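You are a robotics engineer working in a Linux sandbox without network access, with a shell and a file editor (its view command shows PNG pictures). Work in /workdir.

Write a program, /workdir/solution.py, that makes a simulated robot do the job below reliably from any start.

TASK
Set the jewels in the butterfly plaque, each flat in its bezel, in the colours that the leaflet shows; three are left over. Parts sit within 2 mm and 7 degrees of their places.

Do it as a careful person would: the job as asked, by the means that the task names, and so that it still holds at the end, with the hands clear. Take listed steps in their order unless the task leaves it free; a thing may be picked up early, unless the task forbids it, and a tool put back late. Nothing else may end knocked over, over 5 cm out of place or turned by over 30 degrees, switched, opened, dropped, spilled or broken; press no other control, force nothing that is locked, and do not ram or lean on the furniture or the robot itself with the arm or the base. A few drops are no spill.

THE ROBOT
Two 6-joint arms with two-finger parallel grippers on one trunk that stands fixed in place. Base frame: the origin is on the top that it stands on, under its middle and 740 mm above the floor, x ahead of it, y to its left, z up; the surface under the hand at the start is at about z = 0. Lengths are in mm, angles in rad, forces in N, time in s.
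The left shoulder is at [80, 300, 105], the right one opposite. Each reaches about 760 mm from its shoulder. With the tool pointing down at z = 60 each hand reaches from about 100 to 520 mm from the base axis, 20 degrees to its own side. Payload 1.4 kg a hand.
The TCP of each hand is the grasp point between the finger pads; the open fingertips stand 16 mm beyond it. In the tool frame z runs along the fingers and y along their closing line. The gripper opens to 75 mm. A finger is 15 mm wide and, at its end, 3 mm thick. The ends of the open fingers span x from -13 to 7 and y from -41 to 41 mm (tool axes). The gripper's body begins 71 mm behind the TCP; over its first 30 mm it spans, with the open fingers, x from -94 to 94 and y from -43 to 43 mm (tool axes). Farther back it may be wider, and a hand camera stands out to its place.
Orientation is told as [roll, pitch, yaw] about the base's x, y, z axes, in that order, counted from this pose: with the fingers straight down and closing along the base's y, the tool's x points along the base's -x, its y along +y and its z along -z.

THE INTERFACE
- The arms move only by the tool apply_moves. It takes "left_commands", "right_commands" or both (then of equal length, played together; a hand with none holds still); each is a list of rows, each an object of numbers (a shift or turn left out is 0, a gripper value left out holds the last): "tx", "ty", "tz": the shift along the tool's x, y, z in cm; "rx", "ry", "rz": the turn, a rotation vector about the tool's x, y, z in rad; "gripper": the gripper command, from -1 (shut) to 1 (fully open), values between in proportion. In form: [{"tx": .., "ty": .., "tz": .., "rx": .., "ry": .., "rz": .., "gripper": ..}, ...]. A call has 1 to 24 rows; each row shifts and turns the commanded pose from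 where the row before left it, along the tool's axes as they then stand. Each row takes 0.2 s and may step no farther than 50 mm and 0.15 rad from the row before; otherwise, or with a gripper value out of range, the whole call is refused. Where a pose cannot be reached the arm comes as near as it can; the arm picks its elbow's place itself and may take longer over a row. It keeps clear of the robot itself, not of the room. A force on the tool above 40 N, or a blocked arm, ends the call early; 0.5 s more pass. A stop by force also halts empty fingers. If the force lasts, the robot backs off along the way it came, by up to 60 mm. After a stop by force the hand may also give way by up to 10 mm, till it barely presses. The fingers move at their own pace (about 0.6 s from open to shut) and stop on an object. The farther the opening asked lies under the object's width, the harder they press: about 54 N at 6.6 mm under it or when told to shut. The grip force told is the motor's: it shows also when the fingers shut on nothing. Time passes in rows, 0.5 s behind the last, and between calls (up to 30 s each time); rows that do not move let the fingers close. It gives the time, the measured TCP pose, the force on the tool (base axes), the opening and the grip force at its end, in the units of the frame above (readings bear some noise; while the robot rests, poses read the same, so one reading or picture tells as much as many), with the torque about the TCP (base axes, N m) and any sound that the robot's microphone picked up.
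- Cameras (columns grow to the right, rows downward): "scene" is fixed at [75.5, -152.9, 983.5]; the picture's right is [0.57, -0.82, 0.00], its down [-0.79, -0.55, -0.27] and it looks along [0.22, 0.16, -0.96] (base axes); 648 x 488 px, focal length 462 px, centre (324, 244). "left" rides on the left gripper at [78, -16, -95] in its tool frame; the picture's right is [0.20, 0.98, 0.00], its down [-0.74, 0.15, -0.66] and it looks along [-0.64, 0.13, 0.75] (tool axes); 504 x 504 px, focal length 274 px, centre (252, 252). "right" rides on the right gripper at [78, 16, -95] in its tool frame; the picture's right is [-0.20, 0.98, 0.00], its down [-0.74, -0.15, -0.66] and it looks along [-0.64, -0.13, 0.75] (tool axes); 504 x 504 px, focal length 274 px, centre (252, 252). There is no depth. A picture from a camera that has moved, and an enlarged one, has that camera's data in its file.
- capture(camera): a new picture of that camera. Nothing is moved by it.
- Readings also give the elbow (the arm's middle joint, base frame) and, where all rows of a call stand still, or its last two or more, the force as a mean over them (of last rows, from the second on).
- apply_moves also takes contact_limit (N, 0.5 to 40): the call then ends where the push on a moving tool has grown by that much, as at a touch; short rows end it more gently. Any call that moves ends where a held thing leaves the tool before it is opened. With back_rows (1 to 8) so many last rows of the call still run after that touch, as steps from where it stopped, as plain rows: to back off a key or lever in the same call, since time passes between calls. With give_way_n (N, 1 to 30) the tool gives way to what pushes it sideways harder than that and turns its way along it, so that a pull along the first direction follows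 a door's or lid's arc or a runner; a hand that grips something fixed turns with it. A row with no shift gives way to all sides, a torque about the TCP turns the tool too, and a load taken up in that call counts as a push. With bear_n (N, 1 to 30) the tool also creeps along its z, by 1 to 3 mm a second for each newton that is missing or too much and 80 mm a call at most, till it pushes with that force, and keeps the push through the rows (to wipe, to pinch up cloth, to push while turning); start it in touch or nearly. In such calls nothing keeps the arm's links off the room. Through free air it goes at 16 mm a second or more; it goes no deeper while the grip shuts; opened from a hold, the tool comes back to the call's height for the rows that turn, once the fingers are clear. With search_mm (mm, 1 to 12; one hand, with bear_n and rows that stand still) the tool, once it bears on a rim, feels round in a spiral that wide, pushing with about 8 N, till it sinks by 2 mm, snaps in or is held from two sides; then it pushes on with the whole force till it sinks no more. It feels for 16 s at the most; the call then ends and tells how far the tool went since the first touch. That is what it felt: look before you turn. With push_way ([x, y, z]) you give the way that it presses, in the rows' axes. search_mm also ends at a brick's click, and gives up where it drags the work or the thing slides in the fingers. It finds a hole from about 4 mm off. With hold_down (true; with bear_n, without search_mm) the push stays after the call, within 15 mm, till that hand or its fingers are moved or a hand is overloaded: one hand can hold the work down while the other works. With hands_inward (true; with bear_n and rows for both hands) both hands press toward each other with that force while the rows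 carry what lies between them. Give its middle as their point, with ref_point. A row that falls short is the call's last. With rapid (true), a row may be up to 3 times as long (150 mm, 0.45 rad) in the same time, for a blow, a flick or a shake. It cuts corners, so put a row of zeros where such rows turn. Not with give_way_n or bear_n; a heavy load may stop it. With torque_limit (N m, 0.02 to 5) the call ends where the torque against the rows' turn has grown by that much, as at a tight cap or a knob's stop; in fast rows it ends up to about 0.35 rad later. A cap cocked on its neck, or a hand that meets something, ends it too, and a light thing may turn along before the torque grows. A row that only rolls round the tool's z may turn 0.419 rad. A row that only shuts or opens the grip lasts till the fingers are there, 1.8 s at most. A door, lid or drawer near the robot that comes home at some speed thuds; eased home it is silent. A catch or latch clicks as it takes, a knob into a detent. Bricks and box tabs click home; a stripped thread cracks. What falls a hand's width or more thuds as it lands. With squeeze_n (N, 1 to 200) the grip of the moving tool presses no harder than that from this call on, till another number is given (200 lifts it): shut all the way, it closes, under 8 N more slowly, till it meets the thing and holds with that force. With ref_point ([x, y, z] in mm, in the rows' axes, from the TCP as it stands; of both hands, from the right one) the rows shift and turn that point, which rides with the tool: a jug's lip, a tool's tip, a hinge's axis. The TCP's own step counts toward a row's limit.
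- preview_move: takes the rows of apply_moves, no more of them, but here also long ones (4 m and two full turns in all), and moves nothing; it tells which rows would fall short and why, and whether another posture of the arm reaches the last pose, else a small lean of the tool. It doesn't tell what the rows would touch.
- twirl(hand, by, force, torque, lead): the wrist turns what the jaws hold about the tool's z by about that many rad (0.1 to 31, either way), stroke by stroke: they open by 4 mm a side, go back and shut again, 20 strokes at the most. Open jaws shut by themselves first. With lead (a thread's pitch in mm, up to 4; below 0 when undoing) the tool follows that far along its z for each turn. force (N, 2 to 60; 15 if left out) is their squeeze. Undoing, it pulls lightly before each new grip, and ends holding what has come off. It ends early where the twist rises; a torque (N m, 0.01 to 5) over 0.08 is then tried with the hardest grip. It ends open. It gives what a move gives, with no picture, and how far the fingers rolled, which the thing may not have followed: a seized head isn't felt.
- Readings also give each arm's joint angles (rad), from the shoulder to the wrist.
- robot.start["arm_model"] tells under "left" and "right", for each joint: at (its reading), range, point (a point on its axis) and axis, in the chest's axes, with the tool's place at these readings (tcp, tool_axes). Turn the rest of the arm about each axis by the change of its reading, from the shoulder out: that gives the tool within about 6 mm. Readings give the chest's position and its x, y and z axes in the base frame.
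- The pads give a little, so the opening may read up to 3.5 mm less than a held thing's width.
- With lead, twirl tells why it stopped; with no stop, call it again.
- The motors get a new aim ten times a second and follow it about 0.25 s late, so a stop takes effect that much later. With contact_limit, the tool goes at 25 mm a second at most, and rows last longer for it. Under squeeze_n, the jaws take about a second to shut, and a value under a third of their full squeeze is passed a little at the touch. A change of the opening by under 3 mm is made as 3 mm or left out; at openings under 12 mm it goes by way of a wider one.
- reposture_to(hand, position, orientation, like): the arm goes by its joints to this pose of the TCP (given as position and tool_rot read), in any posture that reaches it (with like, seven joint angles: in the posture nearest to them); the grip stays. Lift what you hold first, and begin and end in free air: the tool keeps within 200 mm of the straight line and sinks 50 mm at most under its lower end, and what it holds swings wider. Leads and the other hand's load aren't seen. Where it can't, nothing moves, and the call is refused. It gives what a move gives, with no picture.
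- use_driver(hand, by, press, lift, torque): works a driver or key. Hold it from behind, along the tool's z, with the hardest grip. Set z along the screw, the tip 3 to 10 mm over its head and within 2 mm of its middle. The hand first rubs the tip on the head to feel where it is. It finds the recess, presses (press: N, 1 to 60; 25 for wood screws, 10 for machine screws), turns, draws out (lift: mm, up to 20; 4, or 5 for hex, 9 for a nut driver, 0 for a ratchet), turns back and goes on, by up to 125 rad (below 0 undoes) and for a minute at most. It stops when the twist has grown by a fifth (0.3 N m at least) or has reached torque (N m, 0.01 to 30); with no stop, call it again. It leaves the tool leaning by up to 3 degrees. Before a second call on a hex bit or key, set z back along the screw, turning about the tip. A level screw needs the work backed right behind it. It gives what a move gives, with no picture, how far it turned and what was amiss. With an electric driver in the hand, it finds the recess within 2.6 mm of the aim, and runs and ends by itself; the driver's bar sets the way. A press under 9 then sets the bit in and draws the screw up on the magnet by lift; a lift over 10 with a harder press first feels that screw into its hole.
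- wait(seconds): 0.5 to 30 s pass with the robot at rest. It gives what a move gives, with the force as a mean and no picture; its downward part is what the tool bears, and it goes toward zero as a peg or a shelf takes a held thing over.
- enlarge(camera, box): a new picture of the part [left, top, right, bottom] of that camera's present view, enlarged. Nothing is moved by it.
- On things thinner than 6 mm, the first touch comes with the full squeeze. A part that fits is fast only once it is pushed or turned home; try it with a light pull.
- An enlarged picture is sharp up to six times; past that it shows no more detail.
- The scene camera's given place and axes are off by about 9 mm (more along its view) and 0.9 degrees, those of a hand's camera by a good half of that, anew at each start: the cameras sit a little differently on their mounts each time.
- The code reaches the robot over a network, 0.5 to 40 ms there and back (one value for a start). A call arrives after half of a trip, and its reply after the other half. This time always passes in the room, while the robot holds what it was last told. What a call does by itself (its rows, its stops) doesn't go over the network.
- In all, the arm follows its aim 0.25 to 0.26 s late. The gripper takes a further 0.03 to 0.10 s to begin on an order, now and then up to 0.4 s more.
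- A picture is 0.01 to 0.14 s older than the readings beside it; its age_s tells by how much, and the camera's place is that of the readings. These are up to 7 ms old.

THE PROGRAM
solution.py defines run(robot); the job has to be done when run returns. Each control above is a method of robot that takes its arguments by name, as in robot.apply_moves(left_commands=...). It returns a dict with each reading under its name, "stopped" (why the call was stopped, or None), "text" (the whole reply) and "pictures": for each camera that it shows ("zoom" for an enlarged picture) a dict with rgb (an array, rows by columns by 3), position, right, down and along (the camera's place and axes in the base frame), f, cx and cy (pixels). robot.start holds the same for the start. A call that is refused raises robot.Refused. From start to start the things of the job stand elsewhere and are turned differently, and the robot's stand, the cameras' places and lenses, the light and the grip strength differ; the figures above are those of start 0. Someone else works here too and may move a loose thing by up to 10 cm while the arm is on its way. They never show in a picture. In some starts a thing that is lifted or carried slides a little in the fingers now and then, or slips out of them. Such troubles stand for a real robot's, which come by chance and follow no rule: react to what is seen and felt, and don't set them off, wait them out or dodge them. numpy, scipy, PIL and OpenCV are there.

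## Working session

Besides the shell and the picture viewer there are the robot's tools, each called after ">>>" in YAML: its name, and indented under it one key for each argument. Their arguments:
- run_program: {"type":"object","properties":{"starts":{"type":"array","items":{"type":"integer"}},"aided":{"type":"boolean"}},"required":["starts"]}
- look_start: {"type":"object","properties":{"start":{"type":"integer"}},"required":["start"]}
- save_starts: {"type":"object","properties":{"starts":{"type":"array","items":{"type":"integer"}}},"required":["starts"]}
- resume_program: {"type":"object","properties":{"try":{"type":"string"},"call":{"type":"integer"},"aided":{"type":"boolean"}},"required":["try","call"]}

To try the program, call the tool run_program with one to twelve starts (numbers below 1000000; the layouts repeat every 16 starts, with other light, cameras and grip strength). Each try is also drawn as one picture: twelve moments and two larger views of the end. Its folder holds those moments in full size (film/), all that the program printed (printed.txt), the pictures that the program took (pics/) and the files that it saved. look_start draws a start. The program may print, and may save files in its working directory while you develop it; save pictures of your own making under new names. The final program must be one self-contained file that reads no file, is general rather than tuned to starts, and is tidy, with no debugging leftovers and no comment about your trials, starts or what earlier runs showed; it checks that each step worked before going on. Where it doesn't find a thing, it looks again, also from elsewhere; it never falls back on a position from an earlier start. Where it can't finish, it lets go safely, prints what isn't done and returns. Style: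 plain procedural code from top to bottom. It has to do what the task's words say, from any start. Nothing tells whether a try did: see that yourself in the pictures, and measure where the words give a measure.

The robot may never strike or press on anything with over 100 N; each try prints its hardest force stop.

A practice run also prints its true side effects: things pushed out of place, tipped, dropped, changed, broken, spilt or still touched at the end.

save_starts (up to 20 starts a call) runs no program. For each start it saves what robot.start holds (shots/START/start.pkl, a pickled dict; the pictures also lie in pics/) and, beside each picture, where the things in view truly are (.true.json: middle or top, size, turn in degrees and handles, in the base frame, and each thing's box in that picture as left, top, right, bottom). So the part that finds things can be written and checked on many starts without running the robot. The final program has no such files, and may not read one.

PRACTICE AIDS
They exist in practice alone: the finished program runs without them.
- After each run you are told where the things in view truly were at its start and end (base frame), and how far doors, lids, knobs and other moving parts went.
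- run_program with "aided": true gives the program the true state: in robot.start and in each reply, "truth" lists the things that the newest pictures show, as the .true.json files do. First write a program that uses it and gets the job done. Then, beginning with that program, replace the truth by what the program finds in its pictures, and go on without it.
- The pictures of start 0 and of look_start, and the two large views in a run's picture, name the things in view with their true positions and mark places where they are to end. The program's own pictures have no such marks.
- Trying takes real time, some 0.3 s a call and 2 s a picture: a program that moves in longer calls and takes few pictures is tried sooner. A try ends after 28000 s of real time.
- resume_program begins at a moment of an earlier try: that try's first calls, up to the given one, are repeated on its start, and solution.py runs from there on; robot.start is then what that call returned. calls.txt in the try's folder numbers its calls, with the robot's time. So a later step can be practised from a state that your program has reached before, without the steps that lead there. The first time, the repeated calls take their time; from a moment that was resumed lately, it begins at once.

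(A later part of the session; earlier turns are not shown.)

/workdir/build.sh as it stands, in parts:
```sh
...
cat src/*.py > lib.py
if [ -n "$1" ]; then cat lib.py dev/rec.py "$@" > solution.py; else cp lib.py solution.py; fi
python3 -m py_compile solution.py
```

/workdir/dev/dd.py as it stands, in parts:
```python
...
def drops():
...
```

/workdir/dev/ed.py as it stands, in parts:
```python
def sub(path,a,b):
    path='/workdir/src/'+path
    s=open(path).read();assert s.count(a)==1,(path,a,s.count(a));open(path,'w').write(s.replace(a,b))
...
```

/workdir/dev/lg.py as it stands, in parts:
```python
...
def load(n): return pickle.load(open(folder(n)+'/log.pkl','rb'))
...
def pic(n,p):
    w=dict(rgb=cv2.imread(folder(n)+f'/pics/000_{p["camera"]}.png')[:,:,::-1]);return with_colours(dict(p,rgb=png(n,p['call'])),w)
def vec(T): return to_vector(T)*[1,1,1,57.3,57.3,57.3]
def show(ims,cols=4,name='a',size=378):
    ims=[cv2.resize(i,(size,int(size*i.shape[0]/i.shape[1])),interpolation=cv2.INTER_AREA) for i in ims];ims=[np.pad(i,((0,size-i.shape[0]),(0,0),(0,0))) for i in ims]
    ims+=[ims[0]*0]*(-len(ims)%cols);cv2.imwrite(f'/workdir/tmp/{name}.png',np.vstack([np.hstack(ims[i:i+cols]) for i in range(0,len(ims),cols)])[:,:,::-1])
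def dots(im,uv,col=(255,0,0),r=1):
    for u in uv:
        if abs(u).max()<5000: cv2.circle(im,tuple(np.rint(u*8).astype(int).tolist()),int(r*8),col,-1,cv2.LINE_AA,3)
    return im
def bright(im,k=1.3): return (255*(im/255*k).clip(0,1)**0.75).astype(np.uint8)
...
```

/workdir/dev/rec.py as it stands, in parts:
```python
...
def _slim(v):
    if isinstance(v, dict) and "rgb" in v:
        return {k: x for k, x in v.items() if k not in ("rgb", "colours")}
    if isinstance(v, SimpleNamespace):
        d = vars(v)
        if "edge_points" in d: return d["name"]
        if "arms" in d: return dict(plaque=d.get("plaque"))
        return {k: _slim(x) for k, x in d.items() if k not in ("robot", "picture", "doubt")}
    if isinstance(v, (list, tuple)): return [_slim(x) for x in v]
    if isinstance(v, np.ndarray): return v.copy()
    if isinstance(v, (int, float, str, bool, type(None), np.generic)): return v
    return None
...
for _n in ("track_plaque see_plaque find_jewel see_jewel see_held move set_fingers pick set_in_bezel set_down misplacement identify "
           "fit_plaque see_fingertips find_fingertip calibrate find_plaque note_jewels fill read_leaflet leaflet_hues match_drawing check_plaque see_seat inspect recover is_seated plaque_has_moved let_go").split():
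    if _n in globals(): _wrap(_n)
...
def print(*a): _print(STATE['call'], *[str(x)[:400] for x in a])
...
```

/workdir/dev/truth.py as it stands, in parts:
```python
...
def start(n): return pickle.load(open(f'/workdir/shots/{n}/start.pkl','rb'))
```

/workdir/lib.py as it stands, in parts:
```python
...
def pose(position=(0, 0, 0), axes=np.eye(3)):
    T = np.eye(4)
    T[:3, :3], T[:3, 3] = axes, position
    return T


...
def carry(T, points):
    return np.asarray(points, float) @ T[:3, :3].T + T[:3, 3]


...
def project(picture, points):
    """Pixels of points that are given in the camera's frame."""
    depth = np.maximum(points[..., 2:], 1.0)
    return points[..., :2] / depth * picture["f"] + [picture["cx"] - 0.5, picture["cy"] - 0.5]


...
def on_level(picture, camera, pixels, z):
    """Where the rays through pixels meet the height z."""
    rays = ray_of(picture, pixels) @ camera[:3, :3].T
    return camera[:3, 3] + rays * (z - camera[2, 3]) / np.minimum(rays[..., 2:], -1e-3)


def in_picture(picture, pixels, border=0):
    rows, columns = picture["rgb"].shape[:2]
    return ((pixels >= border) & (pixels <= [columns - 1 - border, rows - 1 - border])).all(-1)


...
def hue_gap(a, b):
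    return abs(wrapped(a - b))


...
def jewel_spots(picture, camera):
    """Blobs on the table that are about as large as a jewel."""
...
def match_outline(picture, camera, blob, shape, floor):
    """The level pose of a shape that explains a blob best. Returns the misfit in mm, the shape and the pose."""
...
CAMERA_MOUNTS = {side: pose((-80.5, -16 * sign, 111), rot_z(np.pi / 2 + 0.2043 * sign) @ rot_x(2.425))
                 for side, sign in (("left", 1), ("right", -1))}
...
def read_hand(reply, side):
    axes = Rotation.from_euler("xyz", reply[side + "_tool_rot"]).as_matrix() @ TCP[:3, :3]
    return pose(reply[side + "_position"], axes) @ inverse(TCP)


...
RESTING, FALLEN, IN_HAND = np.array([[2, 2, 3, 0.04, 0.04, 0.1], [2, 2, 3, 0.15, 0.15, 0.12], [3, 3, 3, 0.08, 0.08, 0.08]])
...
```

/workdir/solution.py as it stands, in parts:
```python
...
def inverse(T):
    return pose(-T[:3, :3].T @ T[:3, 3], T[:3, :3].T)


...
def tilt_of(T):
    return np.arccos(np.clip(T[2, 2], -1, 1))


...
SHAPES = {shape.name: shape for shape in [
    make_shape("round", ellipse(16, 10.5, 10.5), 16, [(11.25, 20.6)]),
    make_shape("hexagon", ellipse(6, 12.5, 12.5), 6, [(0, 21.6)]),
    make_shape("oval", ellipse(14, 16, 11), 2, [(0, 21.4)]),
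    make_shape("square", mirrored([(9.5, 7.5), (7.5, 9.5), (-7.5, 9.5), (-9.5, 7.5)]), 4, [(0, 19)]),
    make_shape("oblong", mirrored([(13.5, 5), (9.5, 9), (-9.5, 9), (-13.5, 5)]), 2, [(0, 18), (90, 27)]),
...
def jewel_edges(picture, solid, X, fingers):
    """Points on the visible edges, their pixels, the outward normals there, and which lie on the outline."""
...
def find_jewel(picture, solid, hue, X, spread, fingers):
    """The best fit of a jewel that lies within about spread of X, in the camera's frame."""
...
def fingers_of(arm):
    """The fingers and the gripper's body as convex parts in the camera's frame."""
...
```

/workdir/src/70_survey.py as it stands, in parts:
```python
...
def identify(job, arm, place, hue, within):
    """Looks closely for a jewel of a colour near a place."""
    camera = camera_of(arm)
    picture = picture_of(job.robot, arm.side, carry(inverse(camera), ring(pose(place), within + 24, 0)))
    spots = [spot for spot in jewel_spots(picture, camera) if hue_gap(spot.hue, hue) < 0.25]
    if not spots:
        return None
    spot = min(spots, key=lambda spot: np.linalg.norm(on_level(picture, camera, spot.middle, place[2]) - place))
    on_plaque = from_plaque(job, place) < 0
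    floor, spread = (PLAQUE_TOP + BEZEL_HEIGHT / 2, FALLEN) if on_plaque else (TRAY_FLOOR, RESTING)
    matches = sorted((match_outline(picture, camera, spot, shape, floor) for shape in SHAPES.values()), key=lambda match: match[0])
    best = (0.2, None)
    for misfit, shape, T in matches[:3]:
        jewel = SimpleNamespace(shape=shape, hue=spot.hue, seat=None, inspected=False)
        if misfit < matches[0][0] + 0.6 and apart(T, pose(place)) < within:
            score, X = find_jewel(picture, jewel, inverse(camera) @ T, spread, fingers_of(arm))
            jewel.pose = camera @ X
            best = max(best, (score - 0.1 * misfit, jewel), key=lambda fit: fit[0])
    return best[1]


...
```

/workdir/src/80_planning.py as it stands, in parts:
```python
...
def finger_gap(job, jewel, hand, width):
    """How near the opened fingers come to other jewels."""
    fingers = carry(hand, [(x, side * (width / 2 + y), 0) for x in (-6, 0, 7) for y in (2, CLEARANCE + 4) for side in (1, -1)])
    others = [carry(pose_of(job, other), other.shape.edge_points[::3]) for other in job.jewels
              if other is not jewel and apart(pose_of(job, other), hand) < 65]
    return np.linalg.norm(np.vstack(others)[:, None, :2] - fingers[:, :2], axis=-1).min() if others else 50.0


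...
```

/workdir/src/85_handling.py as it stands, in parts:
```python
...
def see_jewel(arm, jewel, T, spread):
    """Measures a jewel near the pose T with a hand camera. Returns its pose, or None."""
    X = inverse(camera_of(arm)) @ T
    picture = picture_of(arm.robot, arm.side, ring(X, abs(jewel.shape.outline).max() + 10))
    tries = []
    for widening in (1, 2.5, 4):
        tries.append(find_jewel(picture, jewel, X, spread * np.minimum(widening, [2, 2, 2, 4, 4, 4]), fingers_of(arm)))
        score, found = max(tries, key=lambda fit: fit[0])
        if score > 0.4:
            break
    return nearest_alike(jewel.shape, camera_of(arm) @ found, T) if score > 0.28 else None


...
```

View /workdir/start0/pics/000_scene.png

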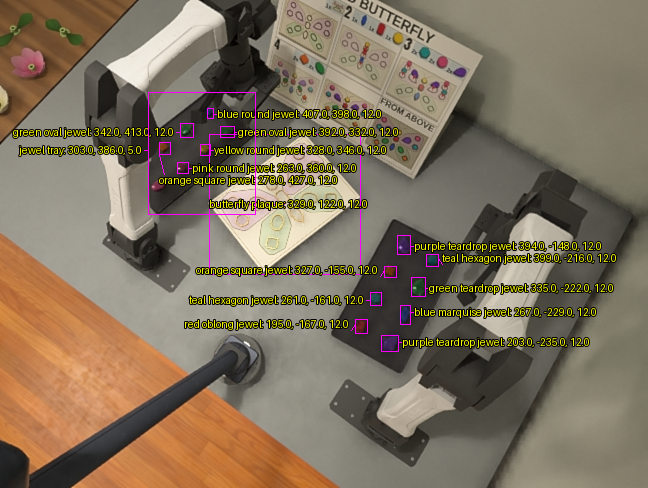

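```bash
cd /workdir && cp -r src tmp/src_ctx5_begin && ls; ls dev; cat dev/lg.py dev/ed.py dev/tr.py dev/dd.py dev/t9.py dev/t11.py
```

```text
__pycache__
build.sh
dev
lib.py
pics
runs
shots
solution.py
src
start0
tmp
a1.py
a2.py
a3.py
a4.py
a5.py
a6.py
a7.py
base.py
c1.py
cal3.py
dd.py
e1.py
e2.py
e3.py
ed.py
f1.py
g1.py
hit.py
jw.py
k1.py
k2.py
k3.py
k4.py
lg.py
m1.py
m2.py
m3.py
m4.py
m5.py
m6.py
m7.py
m8.py
m9.py
p1.py
p2.py
p3.py
p4.py
p5.py
plq.py
q1.py
rec.py
st.py
sv.py
t1.py
t10.py
t11.py
t2.py
t3.py
t4.py
t5.py
t6.py
t7.py
t8.py
t9.py
tp.py
tr.py
truth.py
v1.py
vis.py
x0.py
x1.py
x2.py
x3.py
x4.py
x5.py
import sys,pickle,glob,json;sys.path.insert(0,'/workdir')
from lib import *
import lib
np.set_printoptions(suppress=True,linewidth=190,precision=2)
def folder(n):
    r,_,st=str(n).partition('/');return glob.glob(f'/workdir/runs/{int(r):03d}_start{st or "*"}')[0]
import functools
@functools.cache
def load(n): return pickle.load(open(folder(n)+'/log.pkl','rb'))
_F={}
def png(n,call):
    if n not in _F:
        fs=sorted((f for f in glob.glob(folder(n)+'/pics/*.png') if not f.split('/')[-1].startswith('000_')),key=lambda f:int(f.split('/')[-1].split('_')[0]))
        _F[n]=dict(zip([e['call'] for e in load(n) if e['kind'] in('capture','enlarge')],fs))
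    return cv2.imread(_F[n][call])[:,:,::-1].copy()
def pic(n,p):
    w=dict(rgb=cv2.imread(folder(n)+f'/pics/000_{p["camera"]}.png')[:,:,::-1]);return with_colours(dict(p,rgb=png(n,p['call'])),w)
def vec(T): return to_vector(T)*[1,1,1,57.3,57.3,57.3]
def show(ims,cols=4,name='a',size=378):
    ims=[cv2.resize(i,(size,int(size*i.shape[0]/i.shape[1])),interpolation=cv2.INTER_AREA) for i in ims];ims=[np.pad(i,((0,size-i.shape[0]),(0,0),(0,0))) for i in ims]
    ims+=[ims[0]*0]*(-len(ims)%cols);cv2.imwrite(f'/workdir/tmp/{name}.png',np.vstack([np.hstack(ims[i:i+cols]) for i in range(0,len(ims),cols)])[:,:,::-1])
def dots(im,uv,col=(255,0,0),r=1):
    for u in uv:
        if abs(u).max()<5000: cv2.circle(im,tuple(np.rint(u*8).astype(int).tolist()),int(r*8),col,-1,cv2.LINE_AA,3)
    return im
def bright(im,k=1.3): return (255*(im/255*k).clip(0,1)**0.75).astype(np.uint8)
def pic_at(n,call):
    png(n,call);f=_F[n][call];J=json.load(open(f[:-4]+'.json'))
    cam=[e for e in load(n) if e['call']==call and e['kind'] in('capture','enlarge')][0]['kw']['camera']
    return pic(n,dict(J,call=call,camera=cam))
def sub(path,a,b):
    path='/workdir/src/'+path
    s=open(path).read();assert s.count(a)==1,(path,a,s.count(a));open(path,'w').write(s.replace(a,b))
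def cut(path,a,b,new):
    path='/workdir/src/'+path
    s=open(path).read();i=s.index(a);j=s.index(b,i) if b else len(s);open(path,'w').write(s[:i]+new+s[j:])
from lg import *
# usage: tr.py run from to  -> trace and picture sheet
n=sys.argv[1];a,b=(int(sys.argv[2]),int(sys.argv[3])) if len(sys.argv)>3 else (0,1e9)
L=load(n);ims={};NS=SimpleNamespace
for e in L:
    if not a<=e['call']<=b: continue
    k=e['kind'];r=e.get('result');err=e.get('error','')
    if k=='move':
        if err: print(e['call'],'move',err);continue
        A=NS(**e['after'][0]);H=hand_of(A);G=e['args'][1];print(e['call'],'  move',A.side[0],G[:3,3].round(1),'err',(H[:3,3]-G[:3,3]).round(1),vec(inverse(G)@H)[3:].round(1),'droop',(A.droop*1000).round(),'F',np.round([x for x in L if x['call']==e['end'] and x['kind']=='apply_moves'][0]['r'][A.side+'_wrist_force']))
    elif k=='apply_moves':
        if e['r']['stopped'] or 'text' in e['r']: print(e['call'],'STOP',e['r']['stopped'],e['r'].get('text','')[:300])
    elif k=='set_fingers': print(e['call'],'fingers',round(e['args'][1],1),'->',e.get('after',[{}])[0].get('opening'),err)
    elif k=='find_jewel':
        p=e['args'][0];P=pic(n,p);j=NS(shape=SHAPES[e['args'][1]['shape']],hue=e['args'][1]['hue']);X0=e['args'][2];F=e['args'][4]
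        print(p['call'],'    jewel',j.shape.name,'%.2f'%r[0],vec(inverse(X0)@r[1]).round(1).tolist())
        im=bright(P['rgb']);dots(im,jewel_edges(P,j.shape,r[1],F)[1],(255,0,0) if r[0]<0.28 else (255,255,255),1.2)
        cv2.putText(im,str(p['call']),(5,25),0,0.9,(255,255,0),2);ims[p['call']]=im
    elif k=='see_plaque':
        print(e['call'],'    plaque',None if r is None else vec(inverse(e['after'][0]['plaque'])@r).round(1),'' if np.allclose(e['args'][0]['plaque'],e.get('after',e['args'])[0]['plaque']) else 'MOVED')
    elif k=='fit_plaque':
        if r is None: p=e['args'][1];im=png(n,p['call']);cv2.putText(im,str(p['call']),(5,25),0,0.9,(255,255,0),2);ims[p['call']]=im
    elif k=='see_held': print(e['call'],'    held',err or vec(inverse(e['after'][0]['grip']['hand'])).round(1))
    elif k=='misplacement': print(e['call'],'    off',vec(inverse(nearest_alike(SHAPES[e['args'][0]],e['args'][2],e['args'][1]))@e['args'][1]).round(1),np.round(r,1))
    elif k=='identify': print(e['call'],'identify',e['args'][1] and e['args'][1]['side'],e['args'][2].round(),round(np.degrees(e['args'][3])),None if r is None else (r['shape'],vec(r['pose'])[[0,1,5]].round()))
    elif k in('pick','set_in_bezel','set_down','fill','calibrate','see_fingertips','check_plaque'): print(e['call'],k.upper(),r if r is not None else '',err)
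if ims: show(list(ims.values())[-20:],5,size=302)
from lg import *
import os
NS=SimpleNamespace
def drops():
    if os.path.exists('/workdir/tmp/drops.pkl'): return pickle.load(open('/workdir/tmp/drops.pkl','rb'))
    out=[]
    for s in (140,39,45,2,5,9):
        n=f'22/{s}';seen=set()
        for e in load(n):
            if e['kind']=='drop':
                t=e['truth'];key=(t['name'],tuple(t['centre']));c=np.array(t['centre'])
                P=pic(n,e['zoom']);k=sample(likeness(P,e['hue']),project(P,carry(inverse(e['camera']),ring(pose(c),8,0)))).max()
                if np.linalg.norm(c[:2]-e['p'][:2])<130 and np.linalg.norm(c-e['camera'][:3,3])<520: out.append(dict(e,n=n))
    pickle.dump(out,open('/workdir/tmp/drops.pkl','wb'));return out
if __name__=='__main__':
    D=drops();ims=[]
    for i,e in enumerate(D):
        if e['truth']['tilt']>20:
            im=bright(png(e['n'],e['zoom']['call']))[100:404,100:404].copy();cv2.putText(im,f"{i} {e['shape'][:4]} {e['truth']['tilt']} d{np.linalg.norm(np.array(e['truth']['centre'])-e['camera'][:3,3]):.0f}",(3,22),0,0.7,(255,0,255),2);ims.append(im)
    print(len(D),len(ims));show(ims[:35],7,size=216)
from dd import *
import time
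D=drops();ims=[];ok=0;rng=np.random.default_rng(1)
sel=[int(a) for a in sys.argv[1:]] or [i for i,e in enumerate(D) if e['truth']['tilt']>20 or i%4==0];out=[];neg=[]
for i in sel:
    e=D[i];P=pic(e['n'],e['zoom']);cam=e['camera'];t=e['truth'];c=np.array(t['centre']);sh=SHAPES[t['name'].split()[1]]
    if sh.name!=e['shape']: continue
    f='/workdir/tmp/cen%d.npy'%i
    c0=np.load(f) if os.path.exists(f) else c
    t0=time.time();s,Xj=find_tumbled(P,sh.whole,e['hue'],inverse(cam)@pose(c0+np.r_[rng.normal(size=2)*3,0]),e['fingers']);T=cam@Xj
    tl=np.degrees(tilt_of(T));good=abs(tl-t['tilt'])<8;ok+=good
    if good: np.save(f,carry(T,[0,0,8]))
    out.append(f"{i}:{s:.2f},{lib.RATING:.2f}"+('' if good else f"!{tl:.0f}/{t['tilt']}"))
    if not good or len(sel)<20:
        im=bright(P['rgb']);dots(im,jewel_edges(P,sh.whole,Xj,e['fingers'])[1],(255,0,255),1.2);im=im[100:404,100:404].copy();cv2.putText(im,f"{i} {sh.name[:4]} {s:.2f}",(3,22),0,0.7,(255,0,0),2);ims.append(im)
    if c[2]>22:
        B=[(e['plaque']@S)[:3,3] for S in SEATS];B=[b for b in B if 36<np.linalg.norm(b[:2]-c[:2])<52]
        if B:
            s,_=find_tumbled(P,sh.whole,e['hue'],inverse(cam)@pose(B[0]+[0,0,6]),e['fingers']);neg.append(f"{i}:{s:.2f},{lib.RATING:.2f}")
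print(' '.join(out));print(ok,len(out),time.time()-t0);print('neg',' '.join(neg))
if ims: show(ims[:24],6,size=252)
from dd import *
D=drops();ims=[];out=[]
_p=lib.peaks;H=[]
def pk(*a):
    r=list(_p(*a));H[:]=[h for _,h in r];return r
lib.peaks=pk
for i,e in enumerate(D):
    if e['truth']['tilt']<20 and i%4: continue
    cam=e['camera'];f='/workdir/tmp/cen%d.npy'%i;c=np.load(f) if os.path.exists(f) else np.array(e['truth']['centre']);s=f'{i}:'
    for key in ('zoom','wide'):
        P=pic(e['n'],e[key]);X=carry(inverse(cam),c)
        if key=='wide':
            u=project(P,carry(inverse(cam),ring(pose(e['p']),110,0)));lo=np.maximum(u.min(0),0).astype(int);hi=u.max(0).astype(int)
            P=dict(P,rgb=cv2.resize(P['rgb'][lo[1]:hi[1],lo[0]:hi[0]],None,fx=2,fy=2,interpolation=cv2.INTER_CUBIC),f=P['f']*2,cx=(P['cx']-lo[0])*2,cy=(P['cy']-lo[1])*2)
        sc=P['f']/X[2];pl=inverse(cam)@e['plaque'];fit=track_plaque(P,pl,e['fingers'])
        bodies=e['fingers']+[carry(inverse(cam)@j['pose'],SHAPES[j['shape']].whole.corners) for j in e['jewels']]
        px=list(odd_pixels(P,sc,pl if fit is None else fit,bodies,5));d=[np.linalg.norm(p-project(P,X))/sc for p in px]
        k=[k for k,x in enumerate(d) if x<11]
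        s+=(f'{k[0]}/{d[k[0]]:.0f}mm/{H[k[0]]*1000:.0f}' if k else 'MISS')+','
        if not k or k[0]>2:
            im=bright(P['rgb'],1);dots(im,px,(255,0,255),3);dots(im,[project(P,X)],(0,255,0),2);cv2.putText(im,f"{i}",(3,22),0,0.9,(255,0,0),2);ims.append(cv2.resize(im,(300,300)))
    out.append(s)
print(' '.join(out));print(np.round(H,3))
if ims: show(ims[:15],5,size=300)
```

```bash
cd /workdir/dev && cat > /tmp/e.py <<'EOF'
from ed import *
sub('70_survey.py','find_jewel(picture, jewel, inverse(camera) @ T, spread, fingers_of(arm))','find_jewel(picture, shape.top, spot.hue, inverse(camera) @ T, spread, fingers_of(arm))')
sub('80_planning.py','other.shape.edge_points[::3]','other.shape.top.edge_points[::3]')
sub('85_handling.py','''    tries = []
    for widening in (1, 2.5, 4):
        tries.append(find_jewel(picture, jewel, X, spread''','''    solid, tries = jewel.shape.whole if tilt_of(T) > 0.5 else jewel.shape.top, []
    for widening in (1, 2.5, 4):
        tries.append(find_jewel(picture, solid, jewel.hue, X, spread''')
EOF
PYTHONPATH=. python3 /tmp/e.py && cd .. && python3 - <<'EOF'
s=open('dev/rec.py').read()
s=s.replace('''        if "edge_points" in d: return d["name"]
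''','''        if "grips" in d: return d["name"]
        if "edge_points" in d: return next((n, k) for n, sh in SHAPES.items() for k in ("top", "whole") if getattr(sh, k) is v)
''').replace('"fit_plaque see','"find_tumbled fit_plaque see')
open('dev/rec.py','w').write(s)
s=open('dev/tr.py').read()
a=s.index("    elif k=='find_jewel':");b=s.index("    elif k=='see_plaque':")
s=s[:a]+'''    elif k in('find_jewel','find_tumbled'):
        p=e['args'][0];P=pic(n,p);nm,part=e['args'][1];solid=getattr(SHAPES[nm],part);X0=e['args'][3];F=e['args'][-1]
        print(p['call'],'    '+k[5:],nm,part,'%.2f'%r[0],vec(inverse(X0)@r[1]).round(1).tolist())
        im=bright(P['rgb']);dots(im,jewel_edges(P,solid,r[1],F)[1],(255,0,0) if r[0]<0.28 else (255,255,255),1.2)
        cv2.putText(im,str(p['call']),(5,25),0,0.9,(255,255,0),2);ims[p['call']]=im
'''+s[b:]
open('dev/tr.py','w').write(s)
EOF
./build.sh; ls runs | tail -20; ls runs/022_start140 runs/022_start140/film; python3 -c "
import pickle;s=pickle.load(open('shots/28/start.pkl','rb'));print(s['arm_model']['left'].keys() if isinstance(s['arm_model']['left'],dict) else s['arm_model'])"
```

```text
019_start136
019_start140
019_start145
020_start124
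020_start136
020_start140
020_start145
020_start28
020_start30
020_start32
020_start35
020_start39
020_start45
021_start0
022_start140
022_start2
022_start39
022_start45
022_start5
022_start9
runs/022_start140:
calls.txt
film
film.png
log.pkl
pics
printed.txt
solution.py

runs/022_start140/film:
00_0s.png
01_23s.png
02_44s.png
03_63s.png
04_79s.png
05_100s.png
06_127s.png
07_153s.png
08_183s.png
09_219s.png
10_278s.png
11_321s.png
dict_keys(['at', 'range', 'point', 'axis', 'slides', 'tcp', 'tool_axes'])
```

```bash
cd /workdir/dev && cat > /tmp/v.py <<'EOF'
from lg import *
ims=[]
for s in (27,28,116,124,128,136):
    st=pickle.load(open(f'/workdir/shots/{s}/start.pkl','rb'));P=st['pictures']['scene']
    cam=pose(P['position'],np.c_[P['right'],P['down'],P['along']])
    for side in('left','right'):
        H=read_hand(st,side);c=project(P,carry(inverse(cam)@H,[0,0,90]))
        if not in_picture(P,c,30): continue
        k=4;im=cv2.resize(bright(P['rgb']),None,fx=k,fy=k,interpolation=cv2.INTER_CUBIC)
        box=np.array([(x,y,z) for x in(-92,96) for y in(-43,43) for z in(87,117)]);u=(project(P,carry(inverse(cam)@H,box))+.5)*k
        for i in range(8):
            for j in range(i):
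                if (box[i]!=box[j]).sum()==1: cv2.line(im,tuple(u[i].astype(int).tolist()),tuple(u[j].astype(int).tolist()),(255,0,0),1)
        im=np.pad(im,((400,400),(400,400),(0,0)));x,y=(c*k+400).astype(int);ims.append(im[y-330:y+330,x-330:x+330])
print(len(ims));show(ims[:8],4,size=380)
EOF
PYTHONPATH=. python3 /tmp/v.py
```

```text
Traceback (most recent call last):
  File "/tmp/v.py", line 1, in <module>
    from lg import *
  File "/workdir/dev/lg.py", line 2, in <module>
    from lib import *
  File "/workdir/lib.py", line 9, in <module>
    import cv2
ModuleNotFoundError: No module named 'cv2'
```

View /workdir/tmp/a.png

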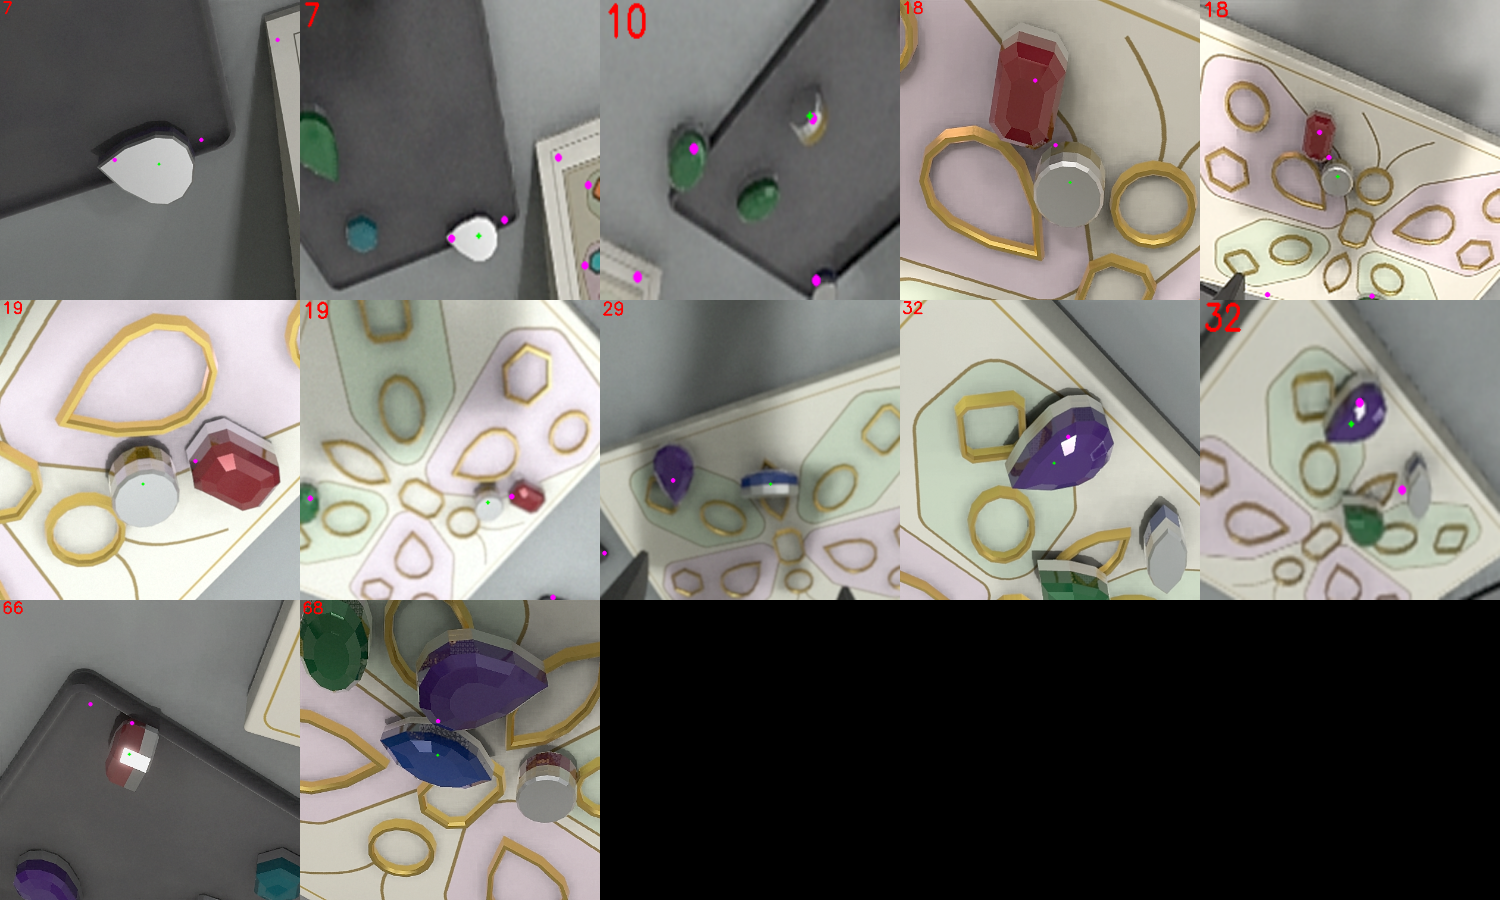

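```bash
cd /workdir/dev && cp /tmp/v.py v2.py && python3 v2.py
```

```text
12
```

View /workdir/tmp/a.png

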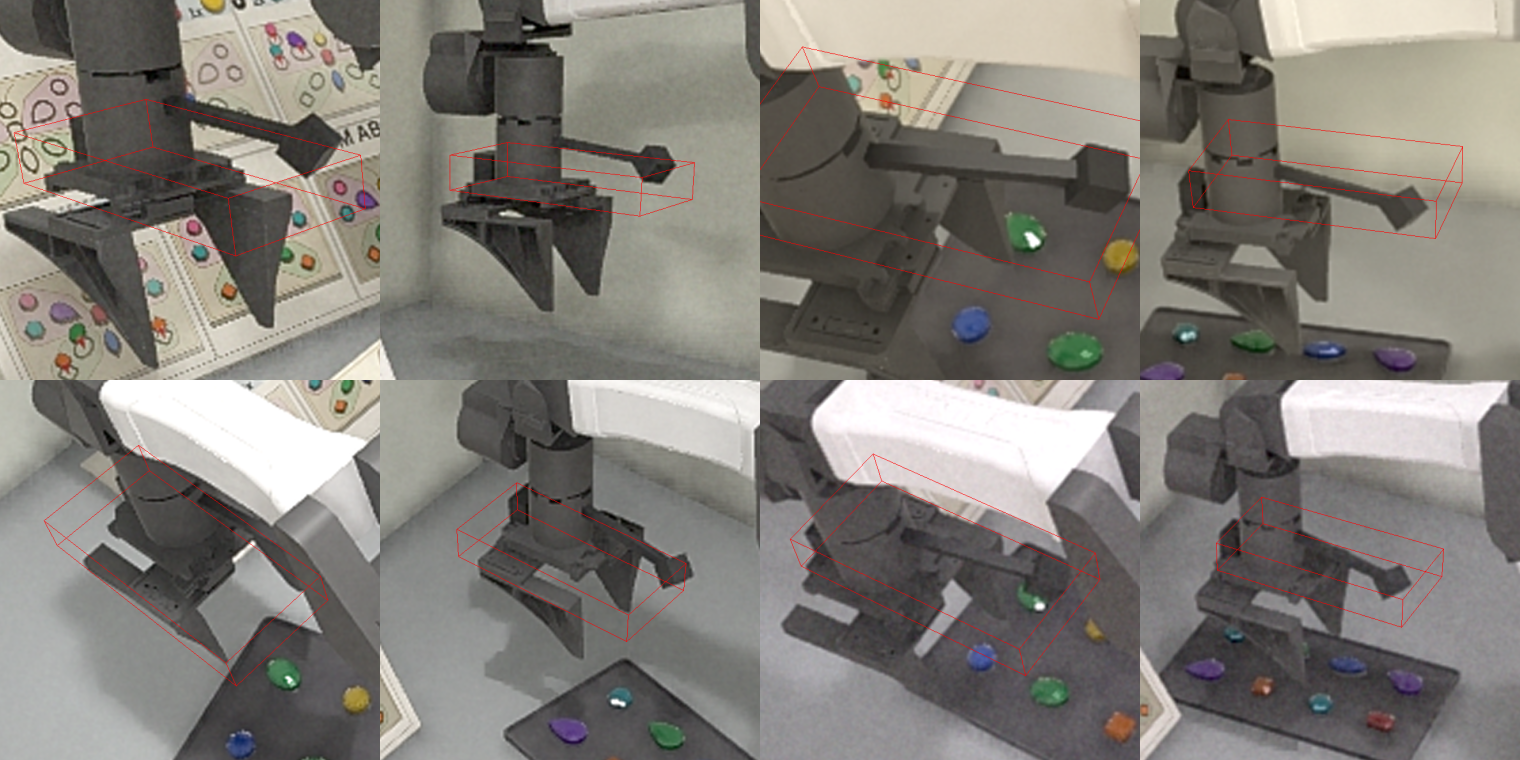

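```bash
cd /workdir/dev && cat > v2.py <<'EOF'
from lg import *
ims=[]
for s,side in ((27,'left'),(27,'right'),(28,'right'),(124,'right'),(116,'right'),(136,'right')):
    st=pickle.load(open(f'/workdir/shots/{s}/start.pkl','rb'));P=st['pictures']['scene']
    cam=pose(P['position'],np.c_[P['right'],P['down'],P['along']])
    H=read_hand(st,side);c=project(P,carry(inverse(cam)@H,[0,0,70]))
    k=5;im=cv2.resize(bright(P['rgb'],1.8),None,fx=k,fy=k,interpolation=cv2.INTER_CUBIC)
    for sg in(1,-1):
        L=np.array([(-5,39*sg,0),(5,39*sg,0),(22,45*sg,30),(85,60*sg,70),(85,60*sg,78),(-12,60*sg,78),(-5,39*sg,0)]);u=(project(P,carry(inverse(cam)@H,L))+.5)*k
        cv2.polylines(im,[u.astype(np.int32)],False,(255,0,0),1)
    dots(im,(project(P,carry(inverse(cam)@H,np.array([CAMERA_MOUNTS[side][:3,3]])))+.5)*k,(0,255,0),3)
    im=np.pad(im,((400,400),(400,400),(0,0)));x,y=(c*k+400).astype(int);r=int(k*P['f']*125/np.linalg.norm(H[:3,3]-cam[:3,3]));ims.append(im[y-r:y+r,x-r:x+r])
show(ims,3,size=500)
EOF
python3 v2.py
```

```text
(no output)
```

View /workdir/tmp/a.png

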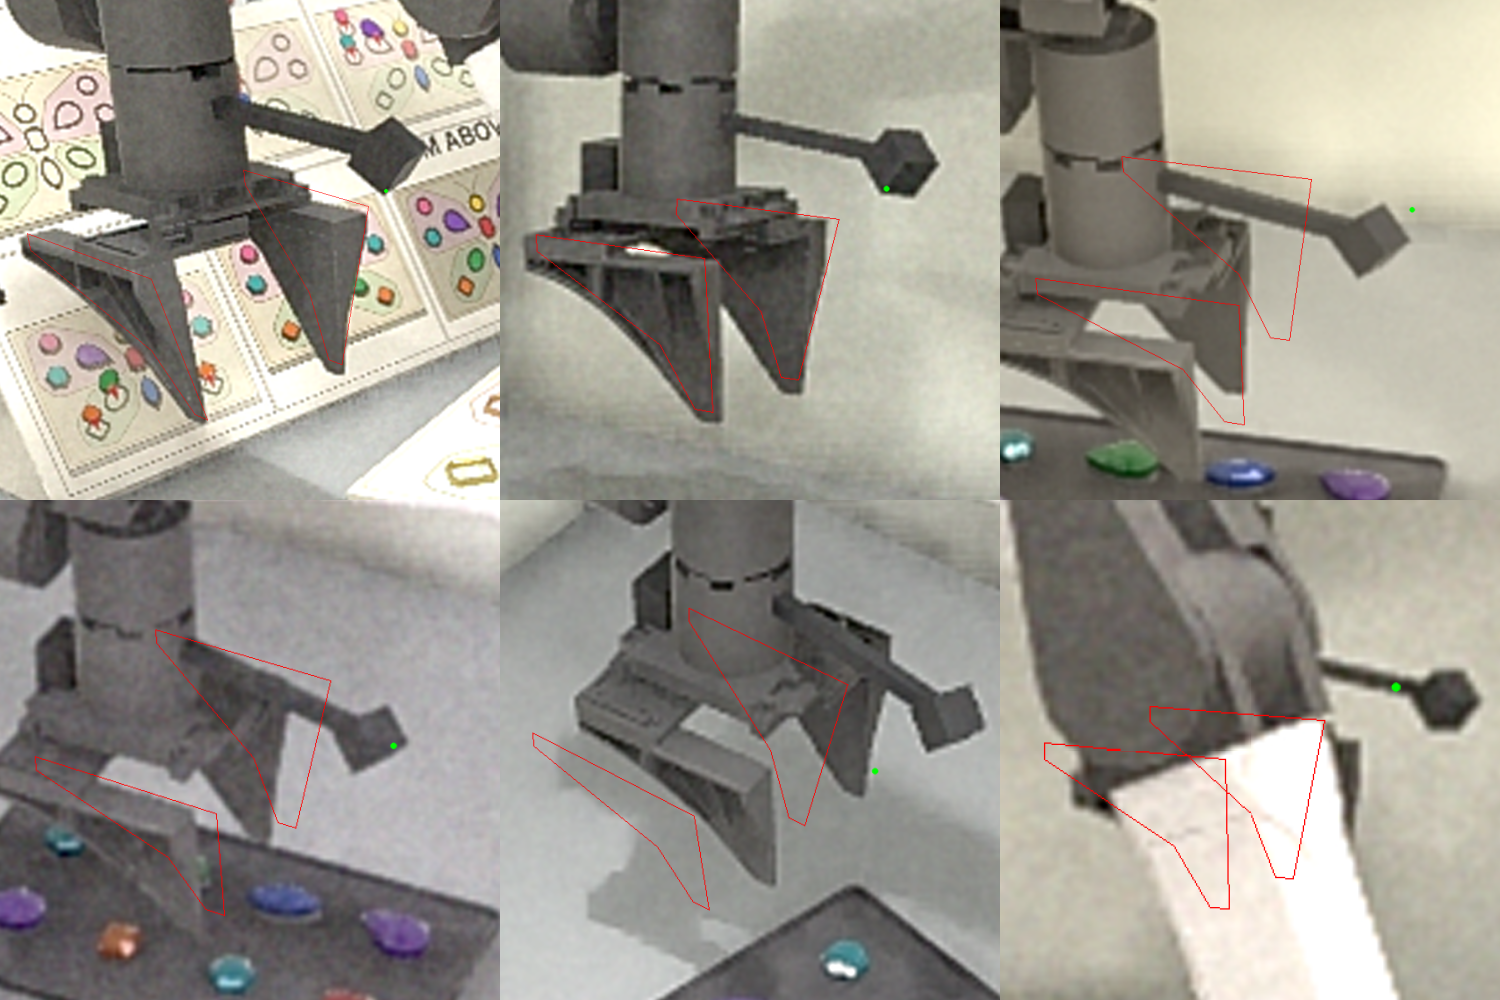

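```bash
cd /workdir
cd dev && cat > t12.py <<'EOF'
from dd import *
D=drops();out=[];up=[]
for i,e in enumerate(D):
    P=pic(e['n'],e['zoom']);cam=e['camera'];t=e['truth'];c=np.array(t['centre'])
    if t['name'].split()[1]!=e['shape']: continue
    spots=[s for s in jewel_spots(P,cam) if hue_gap(s.hue,e['hue'])<0.25 and np.linalg.norm(on_level(P,cam,s.middle,c[2])-c)<20]
    if not spots: out.append(f"{i}:{t['tilt']:.0f}:-");continue
    spot=min(spots,key=lambda s:np.linalg.norm(on_level(P,cam,s.middle,c[2])-c))
    floor,spread=(22,FALLEN) if c[2]>22 else (4,RESTING)
    M=sorted((match_outline(P,cam,spot,sh,floor) for sh in SHAPES.values()),key=lambda m:m[0]);best=(-9,None,0,0)
    for mis,sh,T in M[:3]:
        if mis<M[0][0]+0.6:
            s,X=find_jewel(P,sh.top,spot.hue,inverse(cam)@T,spread,e['fingers']);best=max(best,(s-0.1*mis,sh.name,np.degrees(tilt_of(cam@X))),key=lambda f:f[0])
    (out if t['tilt']>20 else up).append(f"{i}:{t['tilt']:.0f}:{best[0]:.2f}"+(f"/{best[2]:.0f}" if best[1]==e['shape'] else 'x'))
print(' '.join(out));print(' '.join(up))
S=[]
for s in (28,30,32,136,35,145):
    L=load(f'20/{s}')
    for k,e in enumerate(L):
        if e['kind']=='identify' and e.get('result'):
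            S.append(max(x['result'][0] for x in L[k:k+6] if x['kind']=='find_jewel' and x['call']<=e['end']))
print(np.percentile(S,[0,1,3,10,25,50,90]),len(S))
EOF
python3 t12.py; python3 - <<'EOF'
import json,glob,numpy as np
R=[]
for s in range(16):
    T={}
    for f in glob.glob(f'/workdir/shots/{s}/**/*.true.json',recursive=True):
        J=json.load(open(f));J=J if isinstance(J,list) else J.get('things',J)
        for t in J: T[(t['name'],tuple(t.get('centre',t.get('middle',()))))]=t
    P=[k[1] for k in T if 'plaque' in k[0]];J=np.array([k[1] for k in T if 'jewel' in k[0] and 'tray' not in k[0]])
    if P: d=J-P[0];R.append([*P[0][:2],d[:,0].min(),d[:,0].max(),d[:,1].min(),d[:,1].max(),abs(d[:,1]).min()])
print(np.array(R).astype(int).T)
EOF
```

```text
1:139:- 2:139:-0.02x 3:90:0.10x 4:90:-0.09/2 5:180:- 6:180:0.05/33 7:148:- 8:90:0.04/7 9:90:- 10:90:- 14:0:- 18:180:- 19:180:- 22:141:- 23:141:-0.09/1 27:22:0.37/20 28:22:0.48/21 29:124:0.01/10 30:124:0.02/4 32:8:- 37:142:- 38:142:- 41:180:- 42:180:- 44:0:- 50:180:-0.03x 51:180:- 53:159:- 54:159:- 57:142:-0.02x 58:142:- 65:93:0.10/6 66:93:0.06x
0:0:0.54/0 11:0:0.40/1 12:0:0.48/0 13:0:0.48/1 15:0:0.04x 16:0:0.56/1 17:0:0.27/2 20:0:0.51/0 21:0:0.64/0 24:0:0.62/1 25:8:0.49/8 26:8:0.51/8 31:0:0.45/0 33:0:0.32/2 34:0:0.39/0 35:0:0.63/1 36:0:0.46/1 39:0:0.55/0 40:0:0.54/1 43:0:0.51/1 45:0:-0.00x 46:0:0.68/0 47:0:0.60/0 48:0:0.45/1 49:0:0.48/0 52:0:0.50/0 55:15:0.46/14 56:15:0.44/14 59:0:0.64/0 60:0:0.54/0 61:0:0.49/0 62:0:0.58/0 63:11:0.52/11 64:11:0.01x 67:15:0.50/15 68:15:0.60/16 69:0:0.44/1 70:0:0.53/1
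[0.29 0.36 0.37 0.39 0.43 0.5  0.62] 191
[[ 329  336  225  240  297  255  335  224  294  324  212  320  291  352
   250  277]
 [ 122    9   43   63    0  -28  202  -10  226   -2    4  106  -73  217
   -89  221]
 [-134 -145  -25  -55 -103  -64 -177  -40 -115 -135   18 -140  -49 -217
   -80 -109]
 [  78  101  231  151  110  153   70  169  146   69  260  120  255   46
   171  128]
 [-357 -368 -289 -308 -318 -280 -349 -275 -299 -293 -275 -328 -331 -355
  -319 -339]
 [ 305  350  302  279  350  333  311  398  320  326  293  349  322  313
   312  327]
 [ 210  235  194  210  210  201  216  203  206  204  187  237  248  214
   223  218]]
```

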